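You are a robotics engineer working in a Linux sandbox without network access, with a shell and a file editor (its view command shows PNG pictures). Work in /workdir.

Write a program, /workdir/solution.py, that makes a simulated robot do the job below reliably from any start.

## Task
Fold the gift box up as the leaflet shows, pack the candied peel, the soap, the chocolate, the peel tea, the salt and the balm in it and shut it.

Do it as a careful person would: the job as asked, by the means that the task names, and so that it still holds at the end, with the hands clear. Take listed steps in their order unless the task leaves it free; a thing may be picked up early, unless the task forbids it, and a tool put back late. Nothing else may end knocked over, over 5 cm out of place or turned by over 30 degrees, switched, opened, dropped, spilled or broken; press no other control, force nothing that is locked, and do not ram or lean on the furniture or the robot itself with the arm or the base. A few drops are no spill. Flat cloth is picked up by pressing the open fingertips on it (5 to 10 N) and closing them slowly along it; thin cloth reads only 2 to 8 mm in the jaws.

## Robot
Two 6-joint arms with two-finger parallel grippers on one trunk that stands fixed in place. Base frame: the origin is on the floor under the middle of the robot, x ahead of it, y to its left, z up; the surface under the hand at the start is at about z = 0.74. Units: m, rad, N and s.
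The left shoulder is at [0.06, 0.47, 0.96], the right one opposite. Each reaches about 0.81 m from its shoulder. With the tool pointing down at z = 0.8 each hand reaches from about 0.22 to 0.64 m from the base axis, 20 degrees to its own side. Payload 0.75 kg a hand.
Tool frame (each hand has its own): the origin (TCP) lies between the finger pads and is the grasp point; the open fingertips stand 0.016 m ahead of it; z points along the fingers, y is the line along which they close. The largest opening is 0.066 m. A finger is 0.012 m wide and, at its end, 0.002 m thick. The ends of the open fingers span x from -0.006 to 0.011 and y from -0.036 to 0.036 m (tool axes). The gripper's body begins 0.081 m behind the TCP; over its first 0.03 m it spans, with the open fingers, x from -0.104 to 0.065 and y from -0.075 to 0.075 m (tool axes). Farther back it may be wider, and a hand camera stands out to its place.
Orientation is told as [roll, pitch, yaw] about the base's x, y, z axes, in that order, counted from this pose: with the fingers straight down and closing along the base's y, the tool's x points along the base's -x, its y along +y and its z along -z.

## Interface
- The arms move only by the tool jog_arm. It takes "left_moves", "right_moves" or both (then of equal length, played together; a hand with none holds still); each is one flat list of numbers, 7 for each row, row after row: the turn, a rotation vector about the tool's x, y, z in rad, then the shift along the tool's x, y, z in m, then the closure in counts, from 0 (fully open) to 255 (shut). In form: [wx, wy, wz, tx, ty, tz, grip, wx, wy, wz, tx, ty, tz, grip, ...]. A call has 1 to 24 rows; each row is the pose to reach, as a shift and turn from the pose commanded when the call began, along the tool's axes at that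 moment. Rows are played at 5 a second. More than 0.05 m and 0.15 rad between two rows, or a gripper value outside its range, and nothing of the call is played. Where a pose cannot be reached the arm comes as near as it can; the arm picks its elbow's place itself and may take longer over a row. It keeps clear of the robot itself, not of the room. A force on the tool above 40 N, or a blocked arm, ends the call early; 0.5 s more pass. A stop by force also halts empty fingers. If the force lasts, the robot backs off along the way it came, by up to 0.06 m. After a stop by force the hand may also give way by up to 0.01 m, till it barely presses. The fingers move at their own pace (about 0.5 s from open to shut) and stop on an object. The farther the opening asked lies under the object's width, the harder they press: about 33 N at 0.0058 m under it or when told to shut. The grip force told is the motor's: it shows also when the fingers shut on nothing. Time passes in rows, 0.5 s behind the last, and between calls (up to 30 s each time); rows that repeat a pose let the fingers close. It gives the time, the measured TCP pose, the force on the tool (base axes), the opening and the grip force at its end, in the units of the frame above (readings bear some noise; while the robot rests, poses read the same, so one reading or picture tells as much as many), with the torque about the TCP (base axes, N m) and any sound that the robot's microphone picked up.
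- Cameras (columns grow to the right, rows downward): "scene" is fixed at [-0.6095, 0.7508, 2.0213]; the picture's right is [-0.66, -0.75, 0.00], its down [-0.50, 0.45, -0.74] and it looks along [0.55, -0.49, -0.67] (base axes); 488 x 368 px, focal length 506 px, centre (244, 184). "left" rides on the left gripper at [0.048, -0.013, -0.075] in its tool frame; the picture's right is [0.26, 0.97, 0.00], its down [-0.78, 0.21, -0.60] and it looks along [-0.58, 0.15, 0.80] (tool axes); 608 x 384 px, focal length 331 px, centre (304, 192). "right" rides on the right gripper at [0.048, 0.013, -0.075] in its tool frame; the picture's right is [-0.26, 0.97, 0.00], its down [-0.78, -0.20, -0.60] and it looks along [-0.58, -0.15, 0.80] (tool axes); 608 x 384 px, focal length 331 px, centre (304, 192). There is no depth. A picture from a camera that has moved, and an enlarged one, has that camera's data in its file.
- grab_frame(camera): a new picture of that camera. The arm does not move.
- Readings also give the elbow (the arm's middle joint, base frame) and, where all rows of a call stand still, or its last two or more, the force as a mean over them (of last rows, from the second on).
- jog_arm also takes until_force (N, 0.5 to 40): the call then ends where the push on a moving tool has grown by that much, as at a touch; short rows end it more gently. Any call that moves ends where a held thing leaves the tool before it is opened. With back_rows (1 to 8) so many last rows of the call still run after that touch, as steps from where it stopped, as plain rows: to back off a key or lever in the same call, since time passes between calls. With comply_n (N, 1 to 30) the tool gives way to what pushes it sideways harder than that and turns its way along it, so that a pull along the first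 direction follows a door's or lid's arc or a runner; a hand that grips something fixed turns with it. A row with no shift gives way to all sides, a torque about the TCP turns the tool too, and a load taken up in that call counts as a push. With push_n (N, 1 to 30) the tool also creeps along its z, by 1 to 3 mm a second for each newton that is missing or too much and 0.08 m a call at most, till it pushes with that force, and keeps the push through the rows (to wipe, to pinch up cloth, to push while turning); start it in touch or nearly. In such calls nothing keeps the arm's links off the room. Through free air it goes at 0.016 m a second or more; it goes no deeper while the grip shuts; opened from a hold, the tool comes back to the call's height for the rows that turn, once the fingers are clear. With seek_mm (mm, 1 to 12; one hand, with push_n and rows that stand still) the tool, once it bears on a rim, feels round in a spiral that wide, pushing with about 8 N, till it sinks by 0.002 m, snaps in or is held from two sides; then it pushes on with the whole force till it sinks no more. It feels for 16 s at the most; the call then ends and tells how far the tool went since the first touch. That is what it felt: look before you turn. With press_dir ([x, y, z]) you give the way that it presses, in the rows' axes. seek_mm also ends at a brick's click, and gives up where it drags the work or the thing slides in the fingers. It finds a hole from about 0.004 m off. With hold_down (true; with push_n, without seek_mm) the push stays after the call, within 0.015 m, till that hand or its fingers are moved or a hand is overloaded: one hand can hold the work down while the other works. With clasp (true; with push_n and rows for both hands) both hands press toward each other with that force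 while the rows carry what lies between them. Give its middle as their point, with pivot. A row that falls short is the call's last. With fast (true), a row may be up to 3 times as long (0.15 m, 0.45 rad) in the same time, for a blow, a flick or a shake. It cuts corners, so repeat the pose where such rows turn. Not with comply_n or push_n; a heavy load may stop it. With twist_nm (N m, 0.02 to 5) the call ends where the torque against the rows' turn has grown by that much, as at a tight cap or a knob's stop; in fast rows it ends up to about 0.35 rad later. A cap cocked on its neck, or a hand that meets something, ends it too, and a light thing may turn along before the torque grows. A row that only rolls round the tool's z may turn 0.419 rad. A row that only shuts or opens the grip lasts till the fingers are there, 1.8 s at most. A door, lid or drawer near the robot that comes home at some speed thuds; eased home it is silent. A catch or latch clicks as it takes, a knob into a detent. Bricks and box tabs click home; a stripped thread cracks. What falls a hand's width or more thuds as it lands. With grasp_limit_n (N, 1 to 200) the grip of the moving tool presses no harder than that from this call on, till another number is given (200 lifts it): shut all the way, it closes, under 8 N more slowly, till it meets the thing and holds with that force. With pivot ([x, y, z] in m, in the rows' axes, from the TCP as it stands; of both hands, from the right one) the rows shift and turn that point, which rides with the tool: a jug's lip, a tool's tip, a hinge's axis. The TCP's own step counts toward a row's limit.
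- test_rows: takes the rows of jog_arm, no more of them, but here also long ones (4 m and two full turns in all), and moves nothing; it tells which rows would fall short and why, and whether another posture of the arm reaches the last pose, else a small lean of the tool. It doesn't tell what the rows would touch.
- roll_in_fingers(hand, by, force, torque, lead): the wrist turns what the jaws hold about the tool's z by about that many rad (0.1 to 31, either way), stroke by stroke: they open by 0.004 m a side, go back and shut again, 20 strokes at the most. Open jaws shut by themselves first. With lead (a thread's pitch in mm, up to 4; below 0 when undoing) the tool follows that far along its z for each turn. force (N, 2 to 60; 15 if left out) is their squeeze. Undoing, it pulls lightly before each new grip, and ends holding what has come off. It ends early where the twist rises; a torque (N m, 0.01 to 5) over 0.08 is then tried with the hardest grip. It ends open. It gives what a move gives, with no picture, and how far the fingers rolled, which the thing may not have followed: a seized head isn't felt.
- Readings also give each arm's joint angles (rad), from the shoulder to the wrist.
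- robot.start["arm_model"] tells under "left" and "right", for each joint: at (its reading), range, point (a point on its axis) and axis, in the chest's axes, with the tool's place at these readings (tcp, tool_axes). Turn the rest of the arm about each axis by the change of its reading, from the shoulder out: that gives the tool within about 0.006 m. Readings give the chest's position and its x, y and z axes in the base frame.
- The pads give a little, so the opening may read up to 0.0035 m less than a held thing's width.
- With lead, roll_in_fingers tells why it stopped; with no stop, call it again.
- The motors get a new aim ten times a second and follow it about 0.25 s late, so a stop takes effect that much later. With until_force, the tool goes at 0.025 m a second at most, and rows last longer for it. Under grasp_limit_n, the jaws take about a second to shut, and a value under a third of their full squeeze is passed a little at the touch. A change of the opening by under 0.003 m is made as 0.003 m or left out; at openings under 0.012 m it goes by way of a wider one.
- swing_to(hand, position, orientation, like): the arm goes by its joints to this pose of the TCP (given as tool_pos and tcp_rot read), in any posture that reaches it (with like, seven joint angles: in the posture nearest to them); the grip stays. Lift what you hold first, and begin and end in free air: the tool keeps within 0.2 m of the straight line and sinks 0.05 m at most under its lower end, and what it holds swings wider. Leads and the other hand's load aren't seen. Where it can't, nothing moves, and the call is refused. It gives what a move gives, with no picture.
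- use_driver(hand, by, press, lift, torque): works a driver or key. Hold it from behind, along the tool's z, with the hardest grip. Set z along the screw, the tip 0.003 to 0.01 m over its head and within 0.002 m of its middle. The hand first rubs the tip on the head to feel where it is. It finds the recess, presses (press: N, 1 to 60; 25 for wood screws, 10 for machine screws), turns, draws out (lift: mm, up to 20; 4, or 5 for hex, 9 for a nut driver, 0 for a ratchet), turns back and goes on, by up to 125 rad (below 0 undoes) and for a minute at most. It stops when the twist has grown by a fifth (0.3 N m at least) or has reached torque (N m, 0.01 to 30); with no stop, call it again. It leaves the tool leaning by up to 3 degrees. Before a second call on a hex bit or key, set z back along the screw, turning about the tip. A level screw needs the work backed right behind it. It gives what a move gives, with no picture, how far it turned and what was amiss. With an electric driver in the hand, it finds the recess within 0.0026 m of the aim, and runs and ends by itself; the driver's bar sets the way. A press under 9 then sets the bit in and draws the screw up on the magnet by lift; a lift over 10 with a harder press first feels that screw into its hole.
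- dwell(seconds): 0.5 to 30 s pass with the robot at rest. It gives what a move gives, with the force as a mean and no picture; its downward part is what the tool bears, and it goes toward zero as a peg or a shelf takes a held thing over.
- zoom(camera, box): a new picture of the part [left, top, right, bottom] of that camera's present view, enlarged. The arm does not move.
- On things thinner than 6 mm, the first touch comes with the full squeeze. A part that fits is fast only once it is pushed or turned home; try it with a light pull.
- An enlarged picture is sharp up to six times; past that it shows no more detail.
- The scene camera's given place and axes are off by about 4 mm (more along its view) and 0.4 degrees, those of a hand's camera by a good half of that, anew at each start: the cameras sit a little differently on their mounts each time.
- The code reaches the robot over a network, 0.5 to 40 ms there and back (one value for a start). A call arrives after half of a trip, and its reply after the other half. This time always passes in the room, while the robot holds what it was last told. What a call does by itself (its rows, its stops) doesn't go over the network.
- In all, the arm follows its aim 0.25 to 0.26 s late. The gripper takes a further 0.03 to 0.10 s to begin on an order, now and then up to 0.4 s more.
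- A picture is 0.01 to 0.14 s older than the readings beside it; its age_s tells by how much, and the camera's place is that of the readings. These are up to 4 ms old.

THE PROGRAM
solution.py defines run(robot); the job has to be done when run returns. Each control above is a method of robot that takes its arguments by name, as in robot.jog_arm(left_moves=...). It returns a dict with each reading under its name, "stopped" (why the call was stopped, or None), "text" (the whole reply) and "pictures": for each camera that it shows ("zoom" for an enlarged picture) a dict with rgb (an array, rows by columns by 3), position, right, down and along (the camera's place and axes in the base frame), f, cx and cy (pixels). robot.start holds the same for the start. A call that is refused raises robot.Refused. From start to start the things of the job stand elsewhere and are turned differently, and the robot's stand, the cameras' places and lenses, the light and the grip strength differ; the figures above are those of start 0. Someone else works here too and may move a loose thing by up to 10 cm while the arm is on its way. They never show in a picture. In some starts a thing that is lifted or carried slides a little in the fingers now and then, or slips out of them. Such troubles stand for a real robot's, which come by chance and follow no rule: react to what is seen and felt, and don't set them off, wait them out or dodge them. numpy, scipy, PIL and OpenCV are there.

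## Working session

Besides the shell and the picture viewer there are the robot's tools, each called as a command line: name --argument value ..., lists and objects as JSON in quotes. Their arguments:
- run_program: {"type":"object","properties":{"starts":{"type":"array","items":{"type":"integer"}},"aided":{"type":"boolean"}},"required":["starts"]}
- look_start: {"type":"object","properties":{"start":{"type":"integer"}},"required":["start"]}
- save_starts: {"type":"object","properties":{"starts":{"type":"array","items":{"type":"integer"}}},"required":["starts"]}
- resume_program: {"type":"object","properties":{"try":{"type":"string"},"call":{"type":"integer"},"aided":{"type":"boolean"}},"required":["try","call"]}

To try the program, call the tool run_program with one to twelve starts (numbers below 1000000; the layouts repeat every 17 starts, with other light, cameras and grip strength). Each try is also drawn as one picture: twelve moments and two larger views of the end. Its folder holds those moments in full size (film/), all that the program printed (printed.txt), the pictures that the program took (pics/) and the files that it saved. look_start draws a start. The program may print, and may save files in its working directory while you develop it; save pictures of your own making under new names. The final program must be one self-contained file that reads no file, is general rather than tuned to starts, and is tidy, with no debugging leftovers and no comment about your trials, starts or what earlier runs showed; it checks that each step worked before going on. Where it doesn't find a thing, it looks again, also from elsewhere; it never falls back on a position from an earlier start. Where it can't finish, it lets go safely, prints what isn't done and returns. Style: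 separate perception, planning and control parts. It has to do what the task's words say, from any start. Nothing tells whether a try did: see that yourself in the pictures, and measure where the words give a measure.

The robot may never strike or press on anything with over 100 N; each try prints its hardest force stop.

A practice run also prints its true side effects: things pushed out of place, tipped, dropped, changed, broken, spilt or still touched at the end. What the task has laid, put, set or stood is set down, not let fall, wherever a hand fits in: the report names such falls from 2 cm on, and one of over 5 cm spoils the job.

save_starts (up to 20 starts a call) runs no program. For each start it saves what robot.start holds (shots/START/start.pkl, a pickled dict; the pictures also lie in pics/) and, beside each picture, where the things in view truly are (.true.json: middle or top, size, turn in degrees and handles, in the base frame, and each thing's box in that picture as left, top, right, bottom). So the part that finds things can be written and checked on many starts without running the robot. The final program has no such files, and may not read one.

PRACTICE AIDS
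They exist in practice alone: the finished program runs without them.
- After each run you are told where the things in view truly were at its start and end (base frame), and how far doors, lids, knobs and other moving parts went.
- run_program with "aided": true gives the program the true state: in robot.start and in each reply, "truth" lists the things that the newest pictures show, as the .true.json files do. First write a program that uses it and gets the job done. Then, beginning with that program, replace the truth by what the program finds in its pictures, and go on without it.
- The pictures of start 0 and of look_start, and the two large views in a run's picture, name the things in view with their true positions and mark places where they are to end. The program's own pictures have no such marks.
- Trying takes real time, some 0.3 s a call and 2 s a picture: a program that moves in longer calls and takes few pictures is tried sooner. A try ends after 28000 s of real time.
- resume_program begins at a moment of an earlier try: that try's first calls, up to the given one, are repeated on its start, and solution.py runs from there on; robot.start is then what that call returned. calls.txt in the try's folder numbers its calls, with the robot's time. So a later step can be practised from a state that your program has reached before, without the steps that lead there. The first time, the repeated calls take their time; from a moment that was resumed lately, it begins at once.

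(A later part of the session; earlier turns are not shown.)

run_program --starts '[512,513,514,515,516,517,518,519,520,521,522,523]'

```text
start 512: the program ran to its end; ended at 1589 s after 987 calls; force stops 0; side effects: none; picture: runs/117_start512/film.png
truly, at the start (base frame, m): gift box middle [0.44, 0.025, 0.741], turned -17.0 degrees; candied peel middle [0.309, -0.199, 0.749], turned -111.0 degrees; gift box inside top [0.44, 0.027, 0.743], turned -17.0 degrees; soap middle [0.463, -0.271, 0.749], turned -102.0 degrees; chocolate middle [0.562, -0.198, 0.748], turned -105.0 degrees; peel tea middle [0.315, -0.298, 0.749], turned -112.0 degrees; salt middle [0.437, -0.386, 0.749], turned -81.0 degrees; balm middle [0.535, -0.369, 0.748], turned -60.0 degrees; gift box left front ear middle [0.29, -0.042, 0.741], turned to -0.0 degrees (shut 90.0, open 0.0); gift box left side middle [0.321, 0.061, 0.741], turned to 0.0 degrees (shut 90.0, open 0.0); gift box front wall middle [0.409, -0.079, 0.741], turned to -0.0 degrees (shut 90.0, open 0.0); gift box wall top middle [0.4, -0.109, 0.741], turned to -0.0 degrees (shut 90.0, open 0.0); gift box inner wall middle [0.391, -0.138, 0.741], turned to -0.0 degrees (shut 90.0, open 0.0); gift box left back ear middle [0.352, 0.164, 0.741], turned to 0.0 degrees (shut 90.0, open 0.0); gift box back wall middle [0.471, 0.13, 0.741], turned to -0.0 degrees (shut 90.0, open 0.0); gift box right front ear middle [0.528, -0.113, 0.741], turned to -0.0 degrees (shut 90.0, open 0.0)
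truly, at the end (base frame, m): gift box middle [0.36, -0.025, 0.741], turned 0.0 degrees; candied peel middle [0.417, -0.05, 0.752], turned -179.0 degrees; gift box inside top [0.36, -0.023, 0.743], turned 0.0 degrees; soap middle [0.306, -0.051, 0.752], turned -178.0 degrees; chocolate middle [0.365, 0.009, 0.751], turned -180.0 degrees; peel tea middle [0.418, 0.007, 0.752], turned 153.0 degrees; salt middle [0.305, 0.004, 0.752], turned -94.0 degrees; balm middle [0.361, -0.049, 0.751], turned -71.0 degrees; gift box wall top middle [0.36, -0.103, 0.797], turned to 88.8 degrees (shut 90.0, open 0.0); gift box front wall middle [0.36, -0.106, 0.769], turned to 89.5 degrees (shut 90.0, open 0.0); gift box inner wall middle [0.36, -0.099, 0.77], turned to 90.4 degrees (shut 90.0, open 0.0); gift box back wall middle [0.36, 0.058, 0.769], turned to 87.8 degrees (shut 90.0, open 0.0); gift box left back ear middle [0.293, 0.054, 0.769], turned to 89.5 degrees (shut 90.0, open 0.0); gift box right back ear middle [0.428, 0.054, 0.769], turned to 89.5 degrees (shut 90.0, open 0.0); gift box lid middle [0.36, -0.018, 0.794], turned to 93.9 degrees (shut 90.0, open 0.0); gift box left side middle [0.264, -0.025, 0.769], turned to 89.6 degrees (shut 90.0, open 0.0)
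truly, parts that move: gift box left front ear turns from 90 (shut) to 0 (open) degrees: -0 at the start, -25.9 to 154.8 on the way, 89.6 at the end; gift box left side turns from 90 (shut) to 0 (open) degrees: 0 at the start, 0 to 147 on the way, 89.6 at the end; gift box front wall turns from 90 (shut) to 0 (open) degrees: -0 at the start, -2.5 to 90.5 on the way, 89.5 at the end; gift box wall top turns from 90 (shut) to 0 (open) degrees: -0 at the start, -0.2 to 89.8 on the way, 88.8 at the end; gift box inner wall turns from 90 (shut) to 0 (open) degrees: -0 at the start, -0 to 134.7 on the way, 90.4 at the end; gift box left back ear turns from 90 (shut) to 0 (open) degrees: 0 at the start, -26.2 to 155.4 on the way, 89.5 at the end; gift box back wall turns from 90 (shut) to 0 (open) degrees: -0 at the start, -0.5 to 90.5 on the way, 87.8 at the end; gift box right front ear turns from 90 (shut) to 0 (open) degrees: -0 at the start, -39.6 to 151.3 on the way, 89.6 at the end
The box is folded, packed and shut.

start 513: the program ran to its end; ended at 1764 s after 1120 calls; force stops 0; side effects: none; picture: runs/117_start513/film.png
truly, at the start (base frame, m): gift box middle [0.419, 0.076, 0.741], turned -19.0 degrees; candied peel middle [0.336, -0.234, 0.749], turned -115.0 degrees; gift box inside top [0.42, 0.078, 0.743], turned -19.0 degrees; soap middle [0.477, -0.219, 0.749], turned -124.0 degrees; chocolate middle [0.555, -0.181, 0.748], turned -68.0 degrees; peel tea middle [0.368, -0.338, 0.749], turned -103.0 degrees; salt middle [0.475, -0.369, 0.749], turned -107.0 degrees; balm middle [0.556, -0.395, 0.748], turned -84.0 degrees; gift box left front ear middle [0.267, 0.015, 0.741], turned to -0.0 degrees (shut 90.0, open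 0.0); gift box wall top middle [0.374, -0.056, 0.741], turned to -0.0 degrees (shut 90.0, open 0.0); gift box front wall middle [0.384, -0.027, 0.741], turned to -0.0 degrees (shut 90.0, open 0.0); gift box inner wall middle [0.364, -0.085, 0.741], turned to -0.0 degrees (shut 90.0, open 0.0); gift box left side middle [0.302, 0.117, 0.741], turned to 0.0 degrees (shut 90.0, open 0.0); gift box right front ear middle [0.501, -0.066, 0.741], turned to -0.0 degrees (shut 90.0, open 0.0); gift box left back ear middle [0.337, 0.219, 0.741], turned to 0.0 degrees (shut 90.0, open 0.0); gift box right side middle [0.537, 0.036, 0.741], turned to 0.0 degrees (shut 90.0, open 0.0)
truly, at the end (base frame, m): gift box middle [0.357, -0.018, 0.741], turned 0.0 degrees; candied peel middle [0.415, -0.044, 0.752], turned -179.0 degrees; gift box inside top [0.357, -0.017, 0.743], turned 0.0 degrees; soap middle [0.306, -0.045, 0.752], turned -178.0 degrees; chocolate middle [0.36, 0.016, 0.751], turned 0.0 degrees; peel tea middle [0.414, 0.012, 0.752], turned -97.0 degrees; salt middle [0.3, 0.012, 0.752], turned -120.0 degrees; gift box wall top middle [0.356, -0.097, 0.797], turned to 87.9 degrees (shut 90.0, open 0.0); gift box front wall middle [0.356, -0.1, 0.769], turned to 89.5 degrees (shut 90.0, open 0.0); gift box inner wall middle [0.356, -0.093, 0.77], turned to 91.3 degrees (shut 90.0, open 0.0); gift box lid flap middle [0.356, -0.088, 0.768], turned to 85.7 degrees (shut 90.0, open 0.0); gift box back wall middle [0.357, 0.064, 0.769], turned to 87.8 degrees (shut 90.0, open 0.0); gift box left back ear middle [0.29, 0.061, 0.769], turned to 89.6 degrees (shut 90.0, open 0.0); gift box right back ear middle [0.425, 0.06, 0.769], turned to 89.6 degrees (shut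 90.0, open 0.0); gift box lid middle [0.357, -0.011, 0.794], turned to 94.1 degrees (shut 90.0, open 0.0); gift box left side middle [0.26, -0.018, 0.769], turned to 89.6 degrees (shut 90.0, open 0.0)
truly, parts that move: gift box left front ear turns from 90 (shut) to 0 (open) degrees: -0 at the start, -23.7 to 155.8 on the way, 89.6 at the end; gift box wall top turns from 90 (shut) to 0 (open) degrees: -0 at the start, -0.2 to 89.2 on the way, 87.9 at the end; gift box front wall turns from 90 (shut) to 0 (open) degrees: -0 at the start, -1.8 to 90.5 on the way, 89.5 at the end; gift box inner wall turns from 90 (shut) to 0 (open) degrees: -0 at the start, -0 to 132.7 on the way, 91.3 at the end; gift box left side turns from 90 (shut) to 0 (open) degrees: 0 at the start, 0 to 146.3 on the way, 89.6 at the end; gift box right front ear turns from 90 (shut) to 0 (open) degrees: -0 at the start, -43.7 to 152.4 on the way, 89.6 at the end; gift box left back ear turns from 90 (shut) to 0 (open) degrees: 0 at the start, -24 to 155.3 on the way, 89.6 at the end; gift box right side turns from 90 (shut) to 0 (open) degrees: 0 at the start, 0 to 152 on the way, 89.2 at the end
The box is folded, packed and shut.

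start 514: the program ran to its end; ended at 1624 s after 1000 calls; force stops 0; side effects: none; picture: runs/117_start514/film.png
truly, at the start (base frame, m): gift box middle [0.423, 0.055, 0.741], turned 22.0 degrees; candied peel middle [0.307, -0.187, 0.749], turned -95.0 degrees; gift box inside top [0.422, 0.057, 0.743], turned 22.0 degrees; soap middle [0.443, -0.245, 0.749], turned -67.0 degrees; chocolate middle [0.544, -0.182, 0.748], turned -108.0 degrees; peel tea middle [0.327, -0.365, 0.749], turned -91.0 degrees; salt middle [0.472, -0.333, 0.749], turned -110.0 degrees; balm middle [0.607, -0.383, 0.748], turned -98.0 degrees; gift box left side middle [0.307, 0.009, 0.741], turned to 0.0 degrees (shut 90.0, open 0.0); gift box left front ear middle [0.347, -0.091, 0.741], turned to -0.0 degrees (shut 90.0, open 0.0); gift box left back ear middle [0.268, 0.109, 0.741], turned to 0.0 degrees (shut 90.0, open 0.0); gift box front wall middle [0.463, -0.046, 0.741], turned to -0.0 degrees (shut 90.0, open 0.0); gift box back wall middle [0.382, 0.157, 0.741], turned to -0.0 degrees (shut 90.0, open 0.0); gift box wall top middle [0.474, -0.075, 0.741], turned to -0.0 degrees (shut 90.0, open 0.0); gift box inner wall middle [0.486, -0.103, 0.741], turned to -0.0 degrees (shut 90.0, open 0.0); gift box left lid wing middle [0.237, 0.214, 0.741], turned to 0.0 degrees (shut 90.0, open 0.0)
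truly, at the end (base frame, m): gift box middle [0.356, -0.017, 0.741], turned -1.0 degrees; candied peel middle [0.414, -0.043, 0.752], turned -180.0 degrees; gift box inside top [0.357, -0.015, 0.743], turned -1.0 degrees; soap middle [0.302, -0.056, 0.752], turned -172.0 degrees; chocolate middle [0.357, 0.016, 0.751], turned -180.0 degrees; peel tea middle [0.418, 0.014, 0.752], turned -53.0 degrees; salt middle [0.303, 0.012, 0.752], turned -130.0 degrees; gift box wall top middle [0.356, -0.096, 0.797], turned to 88.7 degrees (shut 90.0, open 0.0); gift box front wall middle [0.356, -0.099, 0.769], turned to 89.5 degrees (shut 90.0, open 0.0); gift box inner wall middle [0.356, -0.092, 0.77], turned to 90.6 degrees (shut 90.0, open 0.0); gift box back wall middle [0.357, 0.065, 0.769], turned to 87.8 degrees (shut 90.0, open 0.0); gift box left back ear middle [0.29, 0.062, 0.769], turned to 89.5 degrees (shut 90.0, open 0.0); gift box right back ear middle [0.425, 0.061, 0.769], turned to 89.5 degrees (shut 90.0, open 0.0); gift box lid middle [0.357, -0.01, 0.795], turned to 93.3 degrees (shut 90.0, open 0.0); gift box left side middle [0.26, -0.016, 0.769], turned to 89.5 degrees (shut 90.0, open 0.0); gift box right lid wing middle [0.449, -0.014, 0.774], turned to 89.5 degrees (shut 90.0, open 0.0)
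truly, parts that move: gift box left side turns from 90 (shut) to 0 (open) degrees: 0 at the start, 0 to 148.3 on the way, 89.5 at the end; gift box left front ear turns from 90 (shut) to 0 (open) degrees: -0 at the start, -28.4 to 155.2 on the way, 89.6 at the end; gift box left back ear turns from 90 (shut) to 0 (open) degrees: 0 at the start, -28.8 to 155.7 on the way, 89.5 at the end; gift box front wall turns from 90 (shut) to 0 (open) degrees: -0 at the start, -4 to 90.6 on the way, 89.5 at the end; gift box back wall turns from 90 (shut) to 0 (open) degrees: -0 at the start, -0.8 to 90.5 on the way, 87.8 at the end; gift box wall top turns from 90 (shut) to 0 (open) degrees: -0 at the start, -0.2 to 90.1 on the way, 88.7 at the end; gift box inner wall turns from 90 (shut) to 0 (open) degrees: -0 at the start, -0.1 to 128.4 on the way, 90.6 at the end; gift box left lid wing turns from 90 (shut) to 0 (open) degrees: 0 at the start, 0 to 157.7 on the way, 92.2 at the end
The box is folded, packed and shut.

start 515: the program ran to its end; ended at 1784 s after 1101 calls; force stops 0; side effects: none; picture: runs/117_start515/film.png
truly, at the start (base frame, m): gift box middle [0.437, 0.055, 0.741], turned -17.0 degrees; candied peel middle [0.417, -0.326, 0.749], turned -83.0 degrees; gift box inside top [0.437, 0.056, 0.743], turned -17.0 degrees; soap middle [0.416, -0.241, 0.749], turned -87.0 degrees; chocolate middle [0.527, -0.213, 0.748], turned -124.0 degrees; peel tea middle [0.304, -0.327, 0.749], turned -110.0 degrees; salt middle [0.482, -0.343, 0.749], turned -89.0 degrees; balm middle [0.474, -0.428, 0.748], turned -95.0 degrees; gift box left front ear middle [0.286, -0.011, 0.741], turned to -0.0 degrees (shut 90.0, open 0.0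); gift box front wall middle [0.404, -0.049, 0.741], turned to -0.0 degrees (shut 90.0, open 0.0); gift box left side middle [0.318, 0.092, 0.741], turned to 0.0 degrees (shut 90.0, open 0.0); gift box wall top middle [0.395, -0.079, 0.741], turned to -0.0 degrees (shut 90.0, open 0.0); gift box inner wall middle [0.386, -0.108, 0.741], turned to -0.0 degrees (shut 90.0, open 0.0); gift box left back ear middle [0.351, 0.195, 0.741], turned to 0.0 degrees (shut 90.0, open 0.0); gift box back wall middle [0.469, 0.159, 0.741], turned to -0.0 degrees (shut 90.0, open 0.0); gift box right front ear middle [0.523, -0.085, 0.741], turned to -0.0 degrees (shut 90.0, open 0.0)
truly, at the end (base frame, m): gift box middle [0.36, -0.017, 0.741], turned -1.0 degrees; candied peel middle [0.417, -0.044, 0.752], turned -180.0 degrees; gift box inside top [0.36, -0.016, 0.743], turned -1.0 degrees; soap middle [0.304, -0.043, 0.752], turned -180.0 degrees; chocolate middle [0.365, 0.017, 0.751], turned 179.0 degrees; peel tea middle [0.417, 0.011, 0.752], turned 159.0 degrees; salt middle [0.303, 0.014, 0.752], turned -106.0 degrees; gift box wall top middle [0.359, -0.096, 0.797], turned to 87.5 degrees (shut 90.0, open 0.0); gift box front wall middle [0.359, -0.099, 0.769], turned to 89.5 degrees (shut 90.0, open 0.0); gift box inner wall middle [0.359, -0.092, 0.77], turned to 91.7 degrees (shut 90.0, open 0.0); gift box back wall middle [0.361, 0.065, 0.769], turned to 87.8 degrees (shut 90.0, open 0.0); gift box left back ear middle [0.294, 0.062, 0.769], turned to 89.6 degrees (shut 90.0, open 0.0); gift box right back ear middle [0.428, 0.06, 0.769], turned to 89.6 degrees (shut 90.0, open 0.0); gift box lid middle [0.36, -0.01, 0.793], turned to 94.5 degrees (shut 90.0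, open 0.0); gift box left side middle [0.263, -0.016, 0.769], turned to 89.6 degrees (shut 90.0, open 0.0); gift box right side middle [0.456, -0.019, 0.769], turned to 89.6 degrees (shut 90.0, open 0.0)
truly, parts that move: gift box left front ear turns from 90 (shut) to 0 (open) degrees: -0 at the start, -25.3 to 155.1 on the way, 89.6 at the end; gift box front wall turns from 90 (shut) to 0 (open) degrees: -0 at the start, -3.3 to 90.5 on the way, 89.5 at the end; gift box left side turns from 90 (shut) to 0 (open) degrees: 0 at the start, 0 to 146.8 on the way, 89.6 at the end; gift box wall top turns from 90 (shut) to 0 (open) degrees: -0 at the start, -0.2 to 88.9 on the way, 87.5 at the end; gift box inner wall turns from 90 (shut) to 0 (open) degrees: -0 at the start, -0 to 131 on the way, 91.7 at the end; gift box left back ear turns from 90 (shut) to 0 (open) degrees: 0 at the start, -25.6 to 155.1 on the way, 89.6 at the end; gift box back wall turns from 90 (shut) to 0 (open) degrees: -0 at the start, -1 to 90.5 on the way, 87.8 at the end; gift box right front ear turns from 90 (shut) to 0 (open) degrees: -0 at the start, -36 to 151.4 on the way, 90 at the end
The box is folded, packed and shut.

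start 516: the program ran to its end; ended at 1585 s after 977 calls; force stops 0; side effects: none; picture: runs/117_start516/film.png
truly, at the start (base frame, m): gift box middle [0.462, 0.044, 0.741], turned 3.0 degrees; candied peel middle [0.327, -0.249, 0.749], turned -100.0 degrees; gift box inside top [0.462, 0.046, 0.743], turned 3.0 degrees; chocolate middle [0.522, -0.21, 0.748], turned -70.0 degrees; peel tea middle [0.313, -0.406, 0.749], turned -65.0 degrees; salt middle [0.478, -0.36, 0.749], turned -120.0 degrees; balm middle [0.564, -0.335, 0.748], turned -72.0 degrees; gift box left front ear middle [0.343, -0.069, 0.741], turned to -0.0 degrees (shut 90.0, open 0.0); gift box left side middle [0.338, 0.039, 0.741], turned to 0.0 degrees (shut 90.0, open 0.0); gift box left back ear middle [0.333, 0.146, 0.741], turned to 0.0 degrees (shut 90.0, open 0.0); gift box front wall middle [0.467, -0.065, 0.741], turned to -0.0 degrees (shut 90.0, open 0.0); gift box wall top middle [0.468, -0.096, 0.741], turned to -0.0 degrees (shut 90.0, open 0.0); gift box inner wall middle [0.47, -0.126, 0.741], turned to -0.0 degrees (shut 90.0, open 0.0); gift box back wall middle [0.457, 0.154, 0.741], turned to -0.0 degrees (shut 90.0, open 0.0); gift box left lid wing middle [0.339, 0.256, 0.741], turned to 0.0 degrees (shut 90.0, open 0.0); gift box right front ear middle [0.591, -0.057, 0.741], turned to -0.0 degrees (shut 90.0, open 0.0)
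truly, at the end (base frame, m): gift box middle [0.359, -0.023, 0.741], turned 0.0 degrees; candied peel middle [0.418, -0.048, 0.752], turned -178.0 degrees; gift box inside top [0.359, -0.022, 0.743], turned 0.0 degrees; soap middle [0.302, -0.051, 0.752], turned -178.0 degrees; chocolate middle [0.36, 0.012, 0.751], turned -179.0 degrees; peel tea middle [0.418, 0.009, 0.752], turned -137.0 degrees; salt middle [0.302, 0.005, 0.752], turned -134.0 degrees; balm middle [0.36, -0.046, 0.751], turned -116.0 degrees; gift box wall top middle [0.359, -0.102, 0.797], turned to 88.6 degrees (shut 90.0, open 0.0); gift box front wall middle [0.359, -0.105, 0.769], turned to 89.5 degrees (shut 90.0, open 0.0); gift box inner wall middle [0.359, -0.098, 0.77], turned to 90.7 degrees (shut 90.0, open 0.0); gift box back wall middle [0.358, 0.059, 0.769], turned to 87.8 degrees (shut 90.0, open 0.0); gift box left back ear middle [0.291, 0.055, 0.769], turned to 89.5 degrees (shut 90.0, open 0.0); gift box right back ear middle [0.426, 0.056, 0.769], turned to 89.5 degrees (shut 90.0, open 0.0); gift box lid middle [0.359, -0.016, 0.795], turned to 93.4 degrees (shut 90.0, open 0.0); gift box left side middle [0.262, -0.024, 0.769], turned to 89.5 degrees (shut 90.0, open 0.0)
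truly, parts that move: gift box left front ear turns from 90 (shut) to 0 (open) degrees: -0 at the start, -27.8 to 155.3 on the way, 89.6 at the end; gift box left side turns from 90 (shut) to 0 (open) degrees: 0 at the start, 0 to 147.8 on the way, 89.5 at the end; gift box left back ear turns from 90 (shut) to 0 (open) degrees: 0 at the start, -27.8 to 155.3 on the way, 89.5 at the end; gift box front wall turns from 90 (shut) to 0 (open) degrees: -0 at the start, -0.8 to 90.5 on the way, 89.5 at the end; gift box wall top turns from 90 (shut) to 0 (open) degrees: -0 at the start, -0.2 to 90 on the way, 88.6 at the end; gift box inner wall turns from 90 (shut) to 0 (open) degrees: -0 at the start, -0 to 133.5 on the way, 90.7 at the end; gift box back wall turns from 90 (shut) to 0 (open) degrees: -0 at the start, -0.3 to 90.5 on the way, 87.8 at the end; gift box left lid wing turns from 90 (shut) to 0 (open) degrees: 0 at the start, 0 to 157.3 on the way, 92 at the end
The box is folded, packed and shut.

start 517: the program ran to its end; ended at 1668 s after 1049 calls; force stops 0; side effects: none; picture: runs/117_start517/film.png
truly, at the start (base frame, m): gift box middle [0.458, 0.067, 0.741], turned 0.0 degrees; candied peel middle [0.298, -0.204, 0.749], turned -103.0 degrees; gift box inside top [0.458, 0.069, 0.743], turned 0.0 degrees; soap middle [0.438, -0.287, 0.749], turned -113.0 degrees; chocolate middle [0.573, -0.278, 0.748], turned -107.0 degrees; peel tea middle [0.328, -0.335, 0.749], turned -109.0 degrees; salt middle [0.45, -0.369, 0.749], turned -99.0 degrees; balm middle [0.543, -0.412, 0.748], turned -53.0 degrees; gift box left side middle [0.334, 0.068, 0.741], turned to 0.0 degrees (shut 90.0, open 0.0); gift box left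 front ear middle [0.333, -0.04, 0.741], turned to -0.0 degrees (shut 90.0, open 0.0); gift box left back ear middle [0.334, 0.175, 0.741], turned to 0.0 degrees (shut 90.0, open 0.0); gift box front wall middle [0.457, -0.042, 0.741], turned to -0.0 degrees (shut 90.0, open 0.0); gift box wall top middle [0.457, -0.073, 0.741], turned to -0.0 degrees (shut 90.0, open 0.0); gift box inner wall middle [0.457, -0.103, 0.741], turned to -0.0 degrees (shut 90.0, open 0.0); gift box back wall middle [0.458, 0.176, 0.741], turned to -0.0 degrees (shut 90.0, open 0.0); gift box left lid wing middle [0.345, 0.284, 0.741], turned to 0.0 degrees (shut 90.0, open 0.0)
truly, at the end (base frame, m): gift box middle [0.366, -0.019, 0.741], turned -2.0 degrees; candied peel middle [0.421, -0.047, 0.752], turned 179.0 degrees; gift box inside top [0.366, -0.018, 0.743], turned -2.0 degrees; soap middle [0.309, -0.053, 0.752], turned 178.0 degrees; chocolate middle [0.367, 0.014, 0.751], turned 178.0 degrees; peel tea middle [0.422, 0.011, 0.752], turned 162.0 degrees; salt middle [0.309, 0.012, 0.752], turned -115.0 degrees; gift box wall top middle [0.363, -0.098, 0.797], turned to 89.0 degrees (shut 90.0, open 0.0); gift box front wall middle [0.363, -0.101, 0.769], turned to 89.5 degrees (shut 90.0, open 0.0); gift box inner wall middle [0.364, -0.094, 0.77], turned to 90.3 degrees (shut 90.0, open 0.0); gift box back wall middle [0.368, 0.063, 0.769], turned to 87.8 degrees (shut 90.0, open 0.0); gift box left back ear middle [0.301, 0.061, 0.769], turned to 89.5 degrees (shut 90.0, open 0.0); gift box right back ear middle [0.436, 0.057, 0.769], turned to 89.5 degrees (shut 90.0, open 0.0); gift box lid middle [0.366, -0.012, 0.794], turned to 93.8 degrees (shut 90.0, open 0.0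); gift box left side middle [0.269, -0.016, 0.769], turned to 89.5 degrees (shut 90.0, open 0.0); gift box right side middle [0.463, -0.022, 0.769], turned to 89.5 degrees (shut 90.0, open 0.0)
truly, parts that move: gift box left side turns from 90 (shut) to 0 (open) degrees: 0 at the start, 0 to 148.1 on the way, 89.5 at the end; gift box left front ear turns from 90 (shut) to 0 (open) degrees: -0 at the start, -27.8 to 155.4 on the way, 89.6 at the end; gift box left back ear turns from 90 (shut) to 0 (open) degrees: 0 at the start, -27.8 to 155.3 on the way, 89.5 at the end; gift box front wall turns from 90 (shut) to 0 (open) degrees: -0 at the start, -2.6 to 90.6 on the way, 89.5 at the end; gift box wall top turns from 90 (shut) to 0 (open) degrees: -0 at the start, -0.2 to 90.4 on the way, 89 at the end; gift box inner wall turns from 90 (shut) to 0 (open) degrees: -0 at the start, -0 to 131.5 on the way, 90.3 at the end; gift box back wall turns from 90 (shut) to 0 (open) degrees: -0 at the start, -0.6 to 90.5 on the way, 87.8 at the end; gift box left lid wing turns from 90 (shut) to 0 (open) degrees: 0 at the start, 0 to 155.2 on the way, 90.9 at the end
The box is folded, packed and shut.

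start 518: the program ran to its end; ended at 1785 s after 1118 calls; force stops 0; side effects: none; picture: runs/117_start518/film.png
truly, at the start (base frame, m): gift box middle [0.42, 0.064, 0.741], turned 25.0 degrees; candied peel middle [0.322, -0.166, 0.749], turned -49.0 degrees; gift box inside top [0.419, 0.066, 0.743], turned 25.0 degrees; soap middle [0.422, -0.227, 0.749], turned -117.0 degrees; chocolate middle [0.535, -0.246, 0.748], turned -99.0 degrees; salt middle [0.431, -0.378, 0.749], turned -131.0 degrees; balm middle [0.665, -0.231, 0.748], turned -74.0 degrees; gift box left side middle [0.307, 0.013, 0.741], turned to 0.0 degrees (shut 90.0, open 0.0); gift box left back ear middle [0.262, 0.11, 0.741], turned to 0.0 degrees (shut 90.0, open 0.0); gift box left front ear middle [0.352, -0.085, 0.741], turned to -0.0 degrees (shut 90.0, open 0.0); gift box back wall middle [0.374, 0.164, 0.741], turned to -0.0 degrees (shut 90.0, open 0.0); gift box front wall middle [0.465, -0.035, 0.741], turned to -0.0 degrees (shut 90.0, open 0.0); gift box wall top middle [0.478, -0.063, 0.741], turned to -0.0 degrees (shut 90.0, open 0.0); gift box left lid wing middle [0.226, 0.214, 0.741], turned to 0.0 degrees (shut 90.0, open 0.0); gift box inner wall middle [0.491, -0.09, 0.741], turned to -0.0 degrees (shut 90.0, open 0.0); gift box lid middle [0.331, 0.258, 0.741], turned to -0.0 degrees (shut 90.0, open 0.0)
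truly, at the end (base frame, m): gift box middle [0.361, -0.02, 0.741], turned 0.0 degrees; candied peel middle [0.418, -0.047, 0.752], turned -179.0 degrees; gift box inside top [0.361, -0.018, 0.743], turned 0.0 degrees; soap middle [0.307, -0.05, 0.752], turned -179.0 degrees; chocolate middle [0.364, 0.015, 0.751], turned -180.0 degrees; peel tea middle [0.418, 0.01, 0.752], turned -176.0 degrees; salt middle [0.306, 0.007, 0.752], turned -144.0 degrees; balm middle [0.365, -0.044, 0.751], turned -101.0 degrees; gift box wall top middle [0.362, -0.098, 0.797], turned to 88.0 degrees (shut 90.0, open 0.0); gift box front wall middle [0.362, -0.101, 0.769], turned to 89.5 degrees (shut 90.0, open 0.0); gift box inner wall middle [0.362, -0.094, 0.77], turned to 91.2 degrees (shut 90.0, open 0.0); gift box back wall middle [0.361, 0.063, 0.769], turned to 88.7 degrees (shut 90.0, open 0.0); gift box left back ear middle [0.294, 0.059, 0.769], turned to 89.5 degrees (shut 90.0, open 0.0); gift box right back ear middle [0.429, 0.059, 0.769], turned to 89.5 degrees (shut 90.0, open 0.0); gift box lid middle [0.361, -0.013, 0.794], turned to 92.9 degrees (shut 90.0, open 0.0); gift box left side middle [0.265, -0.02, 0.769], turned to 89.5 degrees (shut 90.0, open 0.0)
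truly, parts that move: gift box left side turns from 90 (shut) to 0 (open) degrees: 0 at the start, 0 to 149.6 on the way, 89.5 at the end; gift box left back ear turns from 90 (shut) to 0 (open) degrees: 0 at the start, -34.5 to 155.2 on the way, 89.5 at the end; gift box left front ear turns from 90 (shut) to 0 (open) degrees: -0 at the start, -34.1 to 155.1 on the way, 89.6 at the end; gift box back wall turns from 90 (shut) to 0 (open) degrees: -0 at the start, -0.8 to 90.5 on the way, 88.7 at the end; gift box front wall turns from 90 (shut) to 0 (open) degrees: -0 at the start, -3.1 to 90.6 on the way, 89.5 at the end; gift box wall top turns from 90 (shut) to 0 (open) degrees: -0 at the start, -0.2 to 89.5 on the way, 88 at the end; gift box left lid wing turns from 90 (shut) to 0 (open) degrees: 0 at the start, 0 to 157 on the way, 92.3 at the end; gift box inner wall turns from 90 (shut) to 0 (open) degrees: -0 at the start, -0 to 132.9 on the way, 91.2 at the end
The box is folded, packed and shut.

start 519: the program ran to its end; ended at 1656 s after 1035 calls; force stops 0; side effects: none; picture: runs/117_start519/film.png
truly, at the start (base frame, m): gift box middle [0.442, 0.071, 0.741], turned 15.0 degrees; candied peel middle [0.345, -0.164, 0.749], turned -108.0 degrees; gift box inside top [0.442, 0.073, 0.743], turned 15.0 degrees; soap middle [0.423, -0.224, 0.749], turned -83.0 degrees; chocolate middle [0.505, -0.253, 0.748], turned -48.0 degrees; peel tea middle [0.316, -0.251, 0.749], turned -110.0 degrees; salt middle [0.44, -0.331, 0.749], turned -97.0 degrees; balm middle [0.534, -0.349, 0.748], turned -82.0 degrees; gift box left side middle [0.322, 0.039, 0.741], turned to 0.0 degrees (shut 90.0, open 0.0); gift box left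 front ear middle [0.35, -0.065, 0.741], turned to -0.0 degrees (shut 90.0, open 0.0); gift box left back ear middle [0.294, 0.143, 0.741], turned to 0.0 degrees (shut 90.0, open 0.0); gift box front wall middle [0.471, -0.034, 0.741], turned to -0.0 degrees (shut 90.0, open 0.0); gift box back wall middle [0.414, 0.177, 0.741], turned to -0.0 degrees (shut 90.0, open 0.0); gift box wall top middle [0.479, -0.064, 0.741], turned to -0.0 degrees (shut 90.0, open 0.0); gift box inner wall middle [0.486, -0.094, 0.741], turned to -0.0 degrees (shut 90.0, open 0.0); gift box left lid wing middle [0.277, 0.251, 0.741], turned to 0.0 degrees (shut 90.0, open 0.0)
truly, at the end (base frame, m): gift box middle [0.355, -0.019, 0.741], turned 0.0 degrees; candied peel middle [0.411, -0.046, 0.752], turned -179.0 degrees; gift box inside top [0.355, -0.017, 0.743], turned 0.0 degrees; soap middle [0.301, -0.046, 0.752], turned -179.0 degrees; chocolate middle [0.354, 0.012, 0.751], turned 0.0 degrees; peel tea middle [0.417, 0.013, 0.752], turned -118.0 degrees; salt middle [0.3, 0.01, 0.752], turned -116.0 degrees; balm middle [0.355, -0.041, 0.751], turned -97.0 degrees; gift box wall top middle [0.355, -0.097, 0.797], turned to 88.2 degrees (shut 90.0, open 0.0); gift box front wall middle [0.355, -0.101, 0.769], turned to 89.5 degrees (shut 90.0, open 0.0); gift box inner wall middle [0.355, -0.094, 0.77], turned to 91.0 degrees (shut 90.0, open 0.0); gift box back wall middle [0.355, 0.064, 0.769], turned to 87.8 degrees (shut 90.0, open 0.0); gift box left back ear middle [0.288, 0.06, 0.769], turned to 89.5 degrees (shut 90.0, open 0.0); gift box right back ear middle [0.422, 0.06, 0.769], turned to 89.5 degrees (shut 90.0, open 0.0); gift box lid middle [0.355, -0.012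, 0.795], turned to 93.5 degrees (shut 90.0, open 0.0); gift box left side middle [0.259, -0.019, 0.769], turned to 90.0 degrees (shut 90.0, open 0.0)
truly, parts that move: gift box left side turns from 90 (shut) to 0 (open) degrees: 0 at the start, 0 to 148.1 on the way, 90 at the end; gift box left front ear turns from 90 (shut) to 0 (open) degrees: -0 at the start, -27.8 to 155.1 on the way, 89.6 at the end; gift box left back ear turns from 90 (shut) to 0 (open) degrees: 0 at the start, -27.8 to 155.2 on the way, 89.5 at the end; gift box front wall turns from 90 (shut) to 0 (open) degrees: -0 at the start, -2.1 to 90.6 on the way, 89.5 at the end; gift box back wall turns from 90 (shut) to 0 (open) degrees: -0 at the start, -0.4 to 90.5 on the way, 87.8 at the end; gift box wall top turns from 90 (shut) to 0 (open) degrees: -0 at the start, -0.2 to 89.8 on the way, 88.2 at the end; gift box inner wall turns from 90 (shut) to 0 (open) degrees: -0 at the start, -0 to 136.1 on the way, 91 at the end; gift box left lid wing turns from 90 (shut) to 0 (open) degrees: 0 at the start, 0 to 159.4 on the way, 93.3 at the end
The box is folded, packed and shut.

start 520: the program ran to its end; ended at 1863 s after 1167 calls; force stops 0; side effects: none; picture: runs/117_start520/film.png
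truly, at the start (base frame, m): gift box middle [0.428, 0.044, 0.741], turned -16.0 degrees; candied peel middle [0.308, -0.198, 0.749], turned -66.0 degrees; gift box inside top [0.428, 0.045, 0.743], turned -16.0 degrees; soap middle [0.424, -0.257, 0.749], turned -59.0 degrees; chocolate middle [0.573, -0.305, 0.748], turned -68.0 degrees; peel tea middle [0.324, -0.322, 0.749], turned -48.0 degrees; salt middle [0.442, -0.396, 0.749], turned -65.0 degrees; balm middle [0.574, -0.399, 0.748], turned -69.0 degrees; gift box left front ear middle [0.279, -0.026, 0.741], turned to -0.0 degrees (shut 90.0, open 0.0); gift box front wall middle [0.398, -0.062, 0.741], turned to -0.0 degrees (shut 90.0, open 0.0); gift box left side middle [0.309, 0.078, 0.741], turned to 0.0 degrees (shut 90.0, open 0.0); gift box wall top middle [0.389, -0.091, 0.741], turned to -0.0 degrees (shut 90.0, open 0.0); gift box inner wall middle [0.381, -0.12, 0.741], turned to -0.0 degrees (shut 90.0, open 0.0); gift box left back ear middle [0.338, 0.181, 0.741], turned to 0.0 degrees (shut 90.0, open 0.0); gift box back wall middle [0.458, 0.149, 0.741], turned to -0.0 degrees (shut 90.0, open 0.0); gift box right front ear middle [0.518, -0.094, 0.741], turned to -0.0 degrees (shut 90.0, open 0.0)
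truly, at the end (base frame, m): gift box middle [0.351, -0.021, 0.741], turned 0.0 degrees; candied peel middle [0.409, -0.047, 0.752], turned -178.0 degrees; gift box inside top [0.351, -0.019, 0.743], turned 0.0 degrees; soap middle [0.296, -0.051, 0.752], turned 1.0 degrees; chocolate middle [0.353, 0.013, 0.751], turned 0.0 degrees; peel tea middle [0.411, 0.01, 0.752], turned -47.0 degrees; salt middle [0.295, 0.007, 0.752], turned -76.0 degrees; gift box wall top middle [0.351, -0.099, 0.797], turned to 87.2 degrees (shut 90.0, open 0.0); gift box front wall middle [0.351, -0.103, 0.769], turned to 89.5 degrees (shut 90.0, open 0.0); gift box inner wall middle [0.351, -0.096, 0.77], turned to 92.0 degrees (shut 90.0, open 0.0); gift box back wall middle [0.351, 0.062, 0.769], turned to 87.8 degrees (shut 90.0, open 0.0); gift box left back ear middle [0.284, 0.058, 0.769], turned to 89.6 degrees (shut 90.0, open 0.0); gift box right back ear middle [0.419, 0.057, 0.769], turned to 89.5 degrees (shut 90.0, open 0.0); gift box lid middle [0.351, -0.014, 0.795], turned to 93.7 degrees (shut 90.0, open 0.0); gift box left side middle [0.254, -0.021, 0.769], turned to 89.5 degrees (shut 90.0, open 0.0); gift box right side middle [0.448, -0.021, 0.769], turned to 89.5 degrees (shut 90.0, open 0.0)
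truly, parts that move: gift box left front ear turns from 90 (shut) to 0 (open) degrees: -0 at the start, -25.4 to 155.3 on the way, 89.6 at the end; gift box front wall turns from 90 (shut) to 0 (open) degrees: -0 at the start, -2 to 90.5 on the way, 89.5 at the end; gift box left side turns from 90 (shut) to 0 (open) degrees: 0 at the start, 0 to 146.9 on the way, 89.5 at the end; gift box wall top turns from 90 (shut) to 0 (open) degrees: -0 at the start, -0.2 to 88.5 on the way, 87.2 at the end; gift box inner wall turns from 90 (shut) to 0 (open) degrees: -0 at the start, -0 to 132.2 on the way, 92 at the end; gift box left back ear turns from 90 (shut) to 0 (open) degrees: 0 at the start, -25.7 to 155.3 on the way, 89.6 at the end; gift box back wall turns from 90 (shut) to 0 (open) degrees: -0 at the start, -0.4 to 90.5 on the way, 87.8 at the end; gift box right front ear turns from 90 (shut) to 0 (open) degrees: -0 at the start, -36.3 to 155.3 on the way, 89.6 at the end
The box is folded, packed and shut.

start 521: the program ran to its end; ended at 1779 s after 1116 calls; force stops 0; side effects: none; picture: runs/117_start521/film.png
truly, at the start (base frame, m): gift box middle [0.399, 0.06, 0.741], turned 14.0 degrees; candied peel middle [0.353, -0.23, 0.749], turned -71.0 degrees; gift box inside top [0.398, 0.061, 0.743], turned 14.0 degrees; soap middle [0.479, -0.242, 0.749], turned -123.0 degrees; chocolate middle [0.572, -0.156, 0.748], turned -77.0 degrees; peel tea middle [0.299, -0.372, 0.749], turned -97.0 degrees; salt middle [0.419, -0.365, 0.749], turned -114.0 degrees; balm middle [0.607, -0.331, 0.748], turned -76.0 degrees; gift box left side middle [0.278, 0.029, 0.741], turned to 0.0 degrees (shut 90.0, open 0.0); gift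 box front wall middle [0.426, -0.046, 0.741], turned to -0.0 degrees (shut 90.0, open 0.0); gift box left front ear middle [0.305, -0.075, 0.741], turned to -0.0 degrees (shut 90.0, open 0.0); gift box wall top middle [0.433, -0.076, 0.741], turned to -0.0 degrees (shut 90.0, open 0.0); gift box back wall middle [0.372, 0.166, 0.741], turned to -0.0 degrees (shut 90.0, open 0.0); gift box left back ear middle [0.252, 0.133, 0.741], turned to 0.0 degrees (shut 90.0, open 0.0); gift box inner wall middle [0.441, -0.106, 0.741], turned to -0.0 degrees (shut 90.0, open 0.0); gift box right side middle [0.519, 0.09, 0.741], turned to 0.0 degrees (shut 90.0, open 0.0)
truly, at the end (base frame, m): gift box middle [0.357, -0.021, 0.741], turned -1.0 degrees; candied peel middle [0.413, -0.047, 0.752], turned -180.0 degrees; gift box inside top [0.357, -0.019, 0.743], turned -1.0 degrees; soap middle [0.301, -0.05, 0.752], turned 180.0 degrees; chocolate middle [0.358, 0.012, 0.751], turned 180.0 degrees; peel tea middle [0.415, 0.01, 0.752], turned -60.0 degrees; salt middle [0.306, 0.008, 0.752], turned -130.0 degrees; balm middle [0.357, -0.044, 0.751], turned -121.0 degrees; gift box wall top middle [0.356, -0.099, 0.797], turned to 88.4 degrees (shut 90.0, open 0.0); gift box front wall middle [0.356, -0.103, 0.769], turned to 89.5 degrees (shut 90.0, open 0.0); gift box inner wall middle [0.356, -0.096, 0.77], turned to 90.9 degrees (shut 90.0, open 0.0); gift box lid flap middle [0.356, -0.091, 0.768], turned to 85.6 degrees (shut 90.0, open 0.0); gift box back wall middle [0.357, 0.062, 0.769], turned to 87.8 degrees (shut 90.0, open 0.0); gift box left back ear middle [0.29, 0.058, 0.769], turned to 89.6 degrees (shut 90.0, open 0.0); gift box right back ear middle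 [0.425, 0.057, 0.769], turned to 89.5 degrees (shut 90.0, open 0.0); gift box lid middle [0.357, -0.014, 0.794], turned to 94.2 degrees (shut 90.0, open 0.0)
truly, parts that move: gift box left side turns from 90 (shut) to 0 (open) degrees: 0 at the start, 0 to 148.5 on the way, 89.6 at the end; gift box front wall turns from 90 (shut) to 0 (open) degrees: -0 at the start, -1.4 to 90.6 on the way, 89.5 at the end; gift box left front ear turns from 90 (shut) to 0 (open) degrees: -0 at the start, -29.1 to 154.8 on the way, 89.6 at the end; gift box wall top turns from 90 (shut) to 0 (open) degrees: -0 at the start, -0.2 to 89.9 on the way, 88.4 at the end; gift box back wall turns from 90 (shut) to 0 (open) degrees: -0 at the start, -0.4 to 90.5 on the way, 87.8 at the end; gift box left back ear turns from 90 (shut) to 0 (open) degrees: 0 at the start, -29.5 to 155.3 on the way, 89.6 at the end; gift box inner wall turns from 90 (shut) to 0 (open) degrees: -0 at the start, -0 to 130.1 on the way, 90.9 at the end; gift box right side turns from 90 (shut) to 0 (open) degrees: 0 at the start, 0 to 151.3 on the way, 89.6 at the end
The box is folded, packed and shut.

start 522: the program ran to its end; ended at 1885 s after 1231 calls; force stops 0; side effects: none; picture: runs/117_start522/film.png
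truly, at the start (base frame, m): gift box middle [0.421, 0.048, 0.741], turned 34.0 degrees; candied peel middle [0.304, -0.248, 0.749], turned -97.0 degrees; gift box inside top [0.42, 0.049, 0.743], turned 34.0 degrees; soap middle [0.474, -0.271, 0.749], turned -92.0 degrees; chocolate middle [0.569, -0.226, 0.748], turned -63.0 degrees; peel tea middle [0.312, -0.329, 0.749], turned -111.0 degrees; salt middle [0.436, -0.361, 0.749], turned -113.0 degrees; balm middle [0.533, -0.36, 0.748], turned -56.0 degrees; gift box left side middle [0.318, -0.021, 0.741], turned to 0.0 degrees (shut 90.0, open 0.0); gift box left back ear middle [0.258, 0.068, 0.741], turned to 0.0 degrees (shut 90.0, open 0.0); gift box left front ear middle [0.378, -0.111, 0.741], turned to -0.0 degrees (shut 90.0, open 0.0); gift box back wall middle [0.36, 0.139, 0.741], turned to -0.0 degrees (shut 90.0, open 0.0); gift box front wall middle [0.482, -0.043, 0.741], turned to -0.0 degrees (shut 90.0, open 0.0); gift box left lid wing middle [0.206, 0.165, 0.741], turned to 0.0 degrees (shut 90.0, open 0.0); gift box wall top middle [0.499, -0.068, 0.741], turned to -0.0 degrees (shut 90.0, open 0.0); gift box inner wall middle [0.516, -0.094, 0.741], turned to -0.0 degrees (shut 90.0, open 0.0)
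truly, at the end (base frame, m): gift box middle [0.362, -0.025, 0.741], turned -2.0 degrees; candied peel middle [0.419, -0.053, 0.752], turned 179.0 degrees; gift box inside top [0.362, -0.023, 0.743], turned -2.0 degrees; soap middle [0.308, -0.052, 0.752], turned 180.0 degrees; chocolate middle [0.367, 0.01, 0.751], turned -2.0 degrees; peel tea middle [0.423, 0.004, 0.752], turned -84.0 degrees; salt middle [0.309, 0.006, 0.752], turned -101.0 degrees; balm middle [0.367, -0.049, 0.751], turned -71.0 degrees; gift box wall top middle [0.359, -0.103, 0.797], turned to 88.6 degrees (shut 90.0, open 0.0); gift box front wall middle [0.359, -0.107, 0.769], turned to 89.5 degrees (shut 90.0, open 0.0); gift box inner wall middle [0.359, -0.099, 0.77], turned to 90.7 degrees (shut 90.0, open 0.0); gift box back wall middle [0.365, 0.058, 0.769], turned to 87.8 degrees (shut 90.0, open 0.0); gift box left back ear middle [0.297, 0.056, 0.769], turned to 89.5 degrees (shut 90.0, open 0.0); gift box right back ear middle [0.432, 0.051, 0.769], turned to 89.5 degrees (shut 90.0, open 0.0); gift box lid middle [0.362, -0.018, 0.795], turned to 93.4 degrees (shut 90.0, open 0.0); gift box left lid wing middle [0.27, -0.018, 0.774], turned to 90.9 degrees (shut 90.0, open 0.0)
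truly, parts that move: gift box left side turns from 90 (shut) to 0 (open) degrees: 0 at the start, 0 to 149.3 on the way, 89.5 at the end; gift box left back ear turns from 90 (shut) to 0 (open) degrees: 0 at the start, -32.8 to 155.7 on the way, 89.5 at the end; gift box left front ear turns from 90 (shut) to 0 (open) degrees: -0 at the start, -32.4 to 155.1 on the way, 89.6 at the end; gift box back wall turns from 90 (shut) to 0 (open) degrees: -0 at the start, -1.2 to 90.5 on the way, 87.8 at the end; gift box front wall turns from 90 (shut) to 0 (open) degrees: -0 at the start, -3 to 90.6 on the way, 89.5 at the end; gift box left lid wing turns from 90 (shut) to 0 (open) degrees: 0 at the start, 0 to 154.6 on the way, 90.9 at the end; gift box wall top turns from 90 (shut) to 0 (open) degrees: -0 at the start, -0.2 to 90 on the way, 88.6 at the end; gift box inner wall turns from 90 (shut) to 0 (open) degrees: -0 at the start, -0 to 130.2 on the way, 90.7 at the end
The box is folded, packed and shut.

start 523: the program ran to its end; ended at 1750 s after 1141 calls; force stops 0; side effects: none; picture: runs/117_start523/film.png
truly, at the start (base frame, m): gift box middle [0.395, 0.057, 0.741], turned -19.0 degrees; candied peel middle [0.309, -0.191, 0.749], turned -110.0 degrees; gift box inside top [0.396, 0.059, 0.743], turned -19.0 degrees; soap middle [0.437, -0.241, 0.749], turned -74.0 degrees; chocolate middle [0.509, -0.238, 0.748], turned -64.0 degrees; peel tea middle [0.384, -0.36, 0.749], turned -59.0 degrees; salt middle [0.473, -0.399, 0.749], turned -68.0 degrees; balm middle [0.543, -0.327, 0.748], turned -88.0 degrees; gift box left front ear middle [0.243, -0.003, 0.741], turned to -0.0 degrees (shut 90.0, open 0.0); gift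 box front wall middle [0.359, -0.046, 0.741], turned to -0.0 degrees (shut 90.0, open 0.0); gift box wall top middle [0.349, -0.075, 0.741], turned to -0.0 degrees (shut 90.0, open 0.0); gift box inner wall middle [0.339, -0.104, 0.741], turned to -0.0 degrees (shut 90.0, open 0.0); gift box left side middle [0.278, 0.098, 0.741], turned to 0.0 degrees (shut 90.0, open 0.0); gift box right front ear middle [0.477, -0.085, 0.741], turned to -0.0 degrees (shut 90.0, open 0.0); gift box left back ear middle [0.314, 0.2, 0.741], turned to 0.0 degrees (shut 90.0, open 0.0); gift box right side middle [0.513, 0.016, 0.741], turned to 0.0 degrees (shut 90.0, open 0.0)
truly, at the end (base frame, m): gift box middle [0.363, -0.014, 0.741], turned 1.0 degrees; candied peel middle [0.418, -0.038, 0.752], turned -179.0 degrees; gift box inside top [0.363, -0.012, 0.743], turned 1.0 degrees; soap middle [0.31, -0.045, 0.752], turned -177.0 degrees; chocolate middle [0.365, 0.025, 0.751], turned 177.0 degrees; peel tea middle [0.421, 0.017, 0.752], turned -45.0 degrees; salt middle [0.305, 0.011, 0.752], turned -13.0 degrees; balm middle [0.369, -0.034, 0.751], turned -98.0 degrees; gift box wall top middle [0.364, -0.092, 0.797], turned to 88.4 degrees (shut 90.0, open 0.0); gift box front wall middle [0.364, -0.095, 0.769], turned to 89.5 degrees (shut 90.0, open 0.0); gift box inner wall middle [0.364, -0.088, 0.77], turned to 90.9 degrees (shut 90.0, open 0.0); gift box back wall middle [0.362, 0.069, 0.769], turned to 87.8 degrees (shut 90.0, open 0.0); gift box left back ear middle [0.295, 0.064, 0.769], turned to 89.5 degrees (shut 90.0, open 0.0); gift box right back ear middle [0.429, 0.066, 0.769], turned to 89.6 degrees (shut 90.0, open 0.0); gift box lid middle [0.363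, -0.007, 0.794], turned to 94.1 degrees (shut 90.0, open 0.0); gift box left side middle [0.266, -0.015, 0.769], turned to 89.6 degrees (shut 90.0, open 0.0)
truly, parts that move: gift box left front ear turns from 90 (shut) to 0 (open) degrees: -0 at the start, -26 to 155.7 on the way, 89.6 at the end; gift box front wall turns from 90 (shut) to 0 (open) degrees: -0 at the start, -3.4 to 90.6 on the way, 89.5 at the end; gift box wall top turns from 90 (shut) to 0 (open) degrees: -0 at the start, -0.2 to 89.9 on the way, 88.4 at the end; gift box inner wall turns from 90 (shut) to 0 (open) degrees: -0 at the start, -0 to 132.7 on the way, 90.9 at the end; gift box left side turns from 90 (shut) to 0 (open) degrees: 0 at the start, 0 to 147.1 on the way, 89.6 at the end; gift box right front ear turns from 90 (shut) to 0 (open) degrees: -0 at the start, -44.1 to 153.7 on the way, 89.6 at the end; gift box left back ear turns from 90 (shut) to 0 (open) degrees: 0 at the start, -26.4 to 155.1 on the way, 89.5 at the end; gift box right side turns from 90 (shut) to 0 (open) degrees: 0 at the start, 0 to 152.1 on the way, 89.2 at the end
The box is folded, packed and shut.
```

```bash
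cd /workdir && for s in 513 514 515 517 520; do ls runs/117_start$s/pics/*.png | sort -V | tail -6 | tr '\n' ' '; echo; done; for s in 512 513 514 515 516 517 518 519 520 521 522 523; do echo $s: $(cat runs/117_start$s/printed.txt); done; cat dev/mont.py
```

```text
runs/117_start513/pics/1085_right.png runs/117_start513/pics/1114_right.png runs/117_start513/pics/1118_right.png runs/117_start513/pics/1146_right.png runs/117_start513/pics/1161_right.png runs/117_start513/pics/1186_right.png 
runs/117_start514/pics/980_right.png runs/117_start514/pics/1003_right.png runs/117_start514/pics/1007_right.png runs/117_start514/pics/1030_right.png runs/117_start514/pics/1042_right.png runs/117_start514/pics/1064_right.png 
runs/117_start515/pics/1081_right.png runs/117_start515/pics/1104_right.png runs/117_start515/pics/1108_right.png runs/117_start515/pics/1131_right.png runs/117_start515/pics/1146_right.png runs/117_start515/pics/1167_right.png 
runs/117_start517/pics/1036_right.png runs/117_start517/pics/1056_right.png runs/117_start517/pics/1060_right.png runs/117_start517/pics/1081_right.png runs/117_start517/pics/1095_right.png runs/117_start517/pics/1115_right.png 
runs/117_start520/pics/1153_right.png runs/117_start520/pics/1157_right.png runs/117_start520/pics/1182_right.png runs/117_start520/pics/1199_right.png runs/117_start520/pics/1210_right.png runs/117_start520/pics/1234_right.png 
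512: The box is folded, packed and shut.
513: The box is folded, packed and shut.
514: The box is folded, packed and shut.
515: The box is folded, packed and shut.
516: The box is folded, packed and shut.
517: The box is folded, packed and shut.
518: The box is folded, packed and shut.
519: The box is folded, packed and shut.
520: The box is folded, packed and shut.
521: The box is folded, packed and shut.
522: The box is folded, packed and shut.
523: The box is folded, packed and shut.
import sys
from PIL import Image, ImageDraw
def mont(files,cols,out='/workdir/m.png',scale=1.0,rot=False):
    ims=[Image.open(f).convert('RGB') for f in files]
    if rot: ims=[i.rotate(180) for i in ims]
    ims=[i.resize((int(i.width*scale),int(i.height*scale)),Image.LANCZOS) for i in ims]
    w=max(i.width for i in ims);h=max(i.height for i in ims)
    W=Image.new('RGB',(w*cols,h*((len(ims)+cols-1)//cols)))
    for k,(i,f) in enumerate(zip(ims,files)):
        d=ImageDraw.Draw(i); t=f.split('/')[-1][:-4]; d.rectangle([0,0,6*len(t)+4,11],fill=(0,0,0)); d.text((2,0),t,fill=(255,255,0))
        W.paste(i,((k%cols)*w,(k//cols)*h))
    W.save(out)
if __name__=='__main__':
    a=sys.argv[1:]; rot='-r' in a; a=[x for x in a if x!='-r']
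    mont(a[2:],int(a[0]),scale=float(a[1]),rot=rot)
```

```bash
cd /workdir && F=""; for s in 513 514 515 517 520; do F="$F $(ls runs/117_start$s/pics/*.png | sort -V | tail -4 | sed -n '1,2p;4p' | tr '\n' ' ')"; done; python3 dev/mont.py 3 0.7 $F
```

```text
(no output)
```

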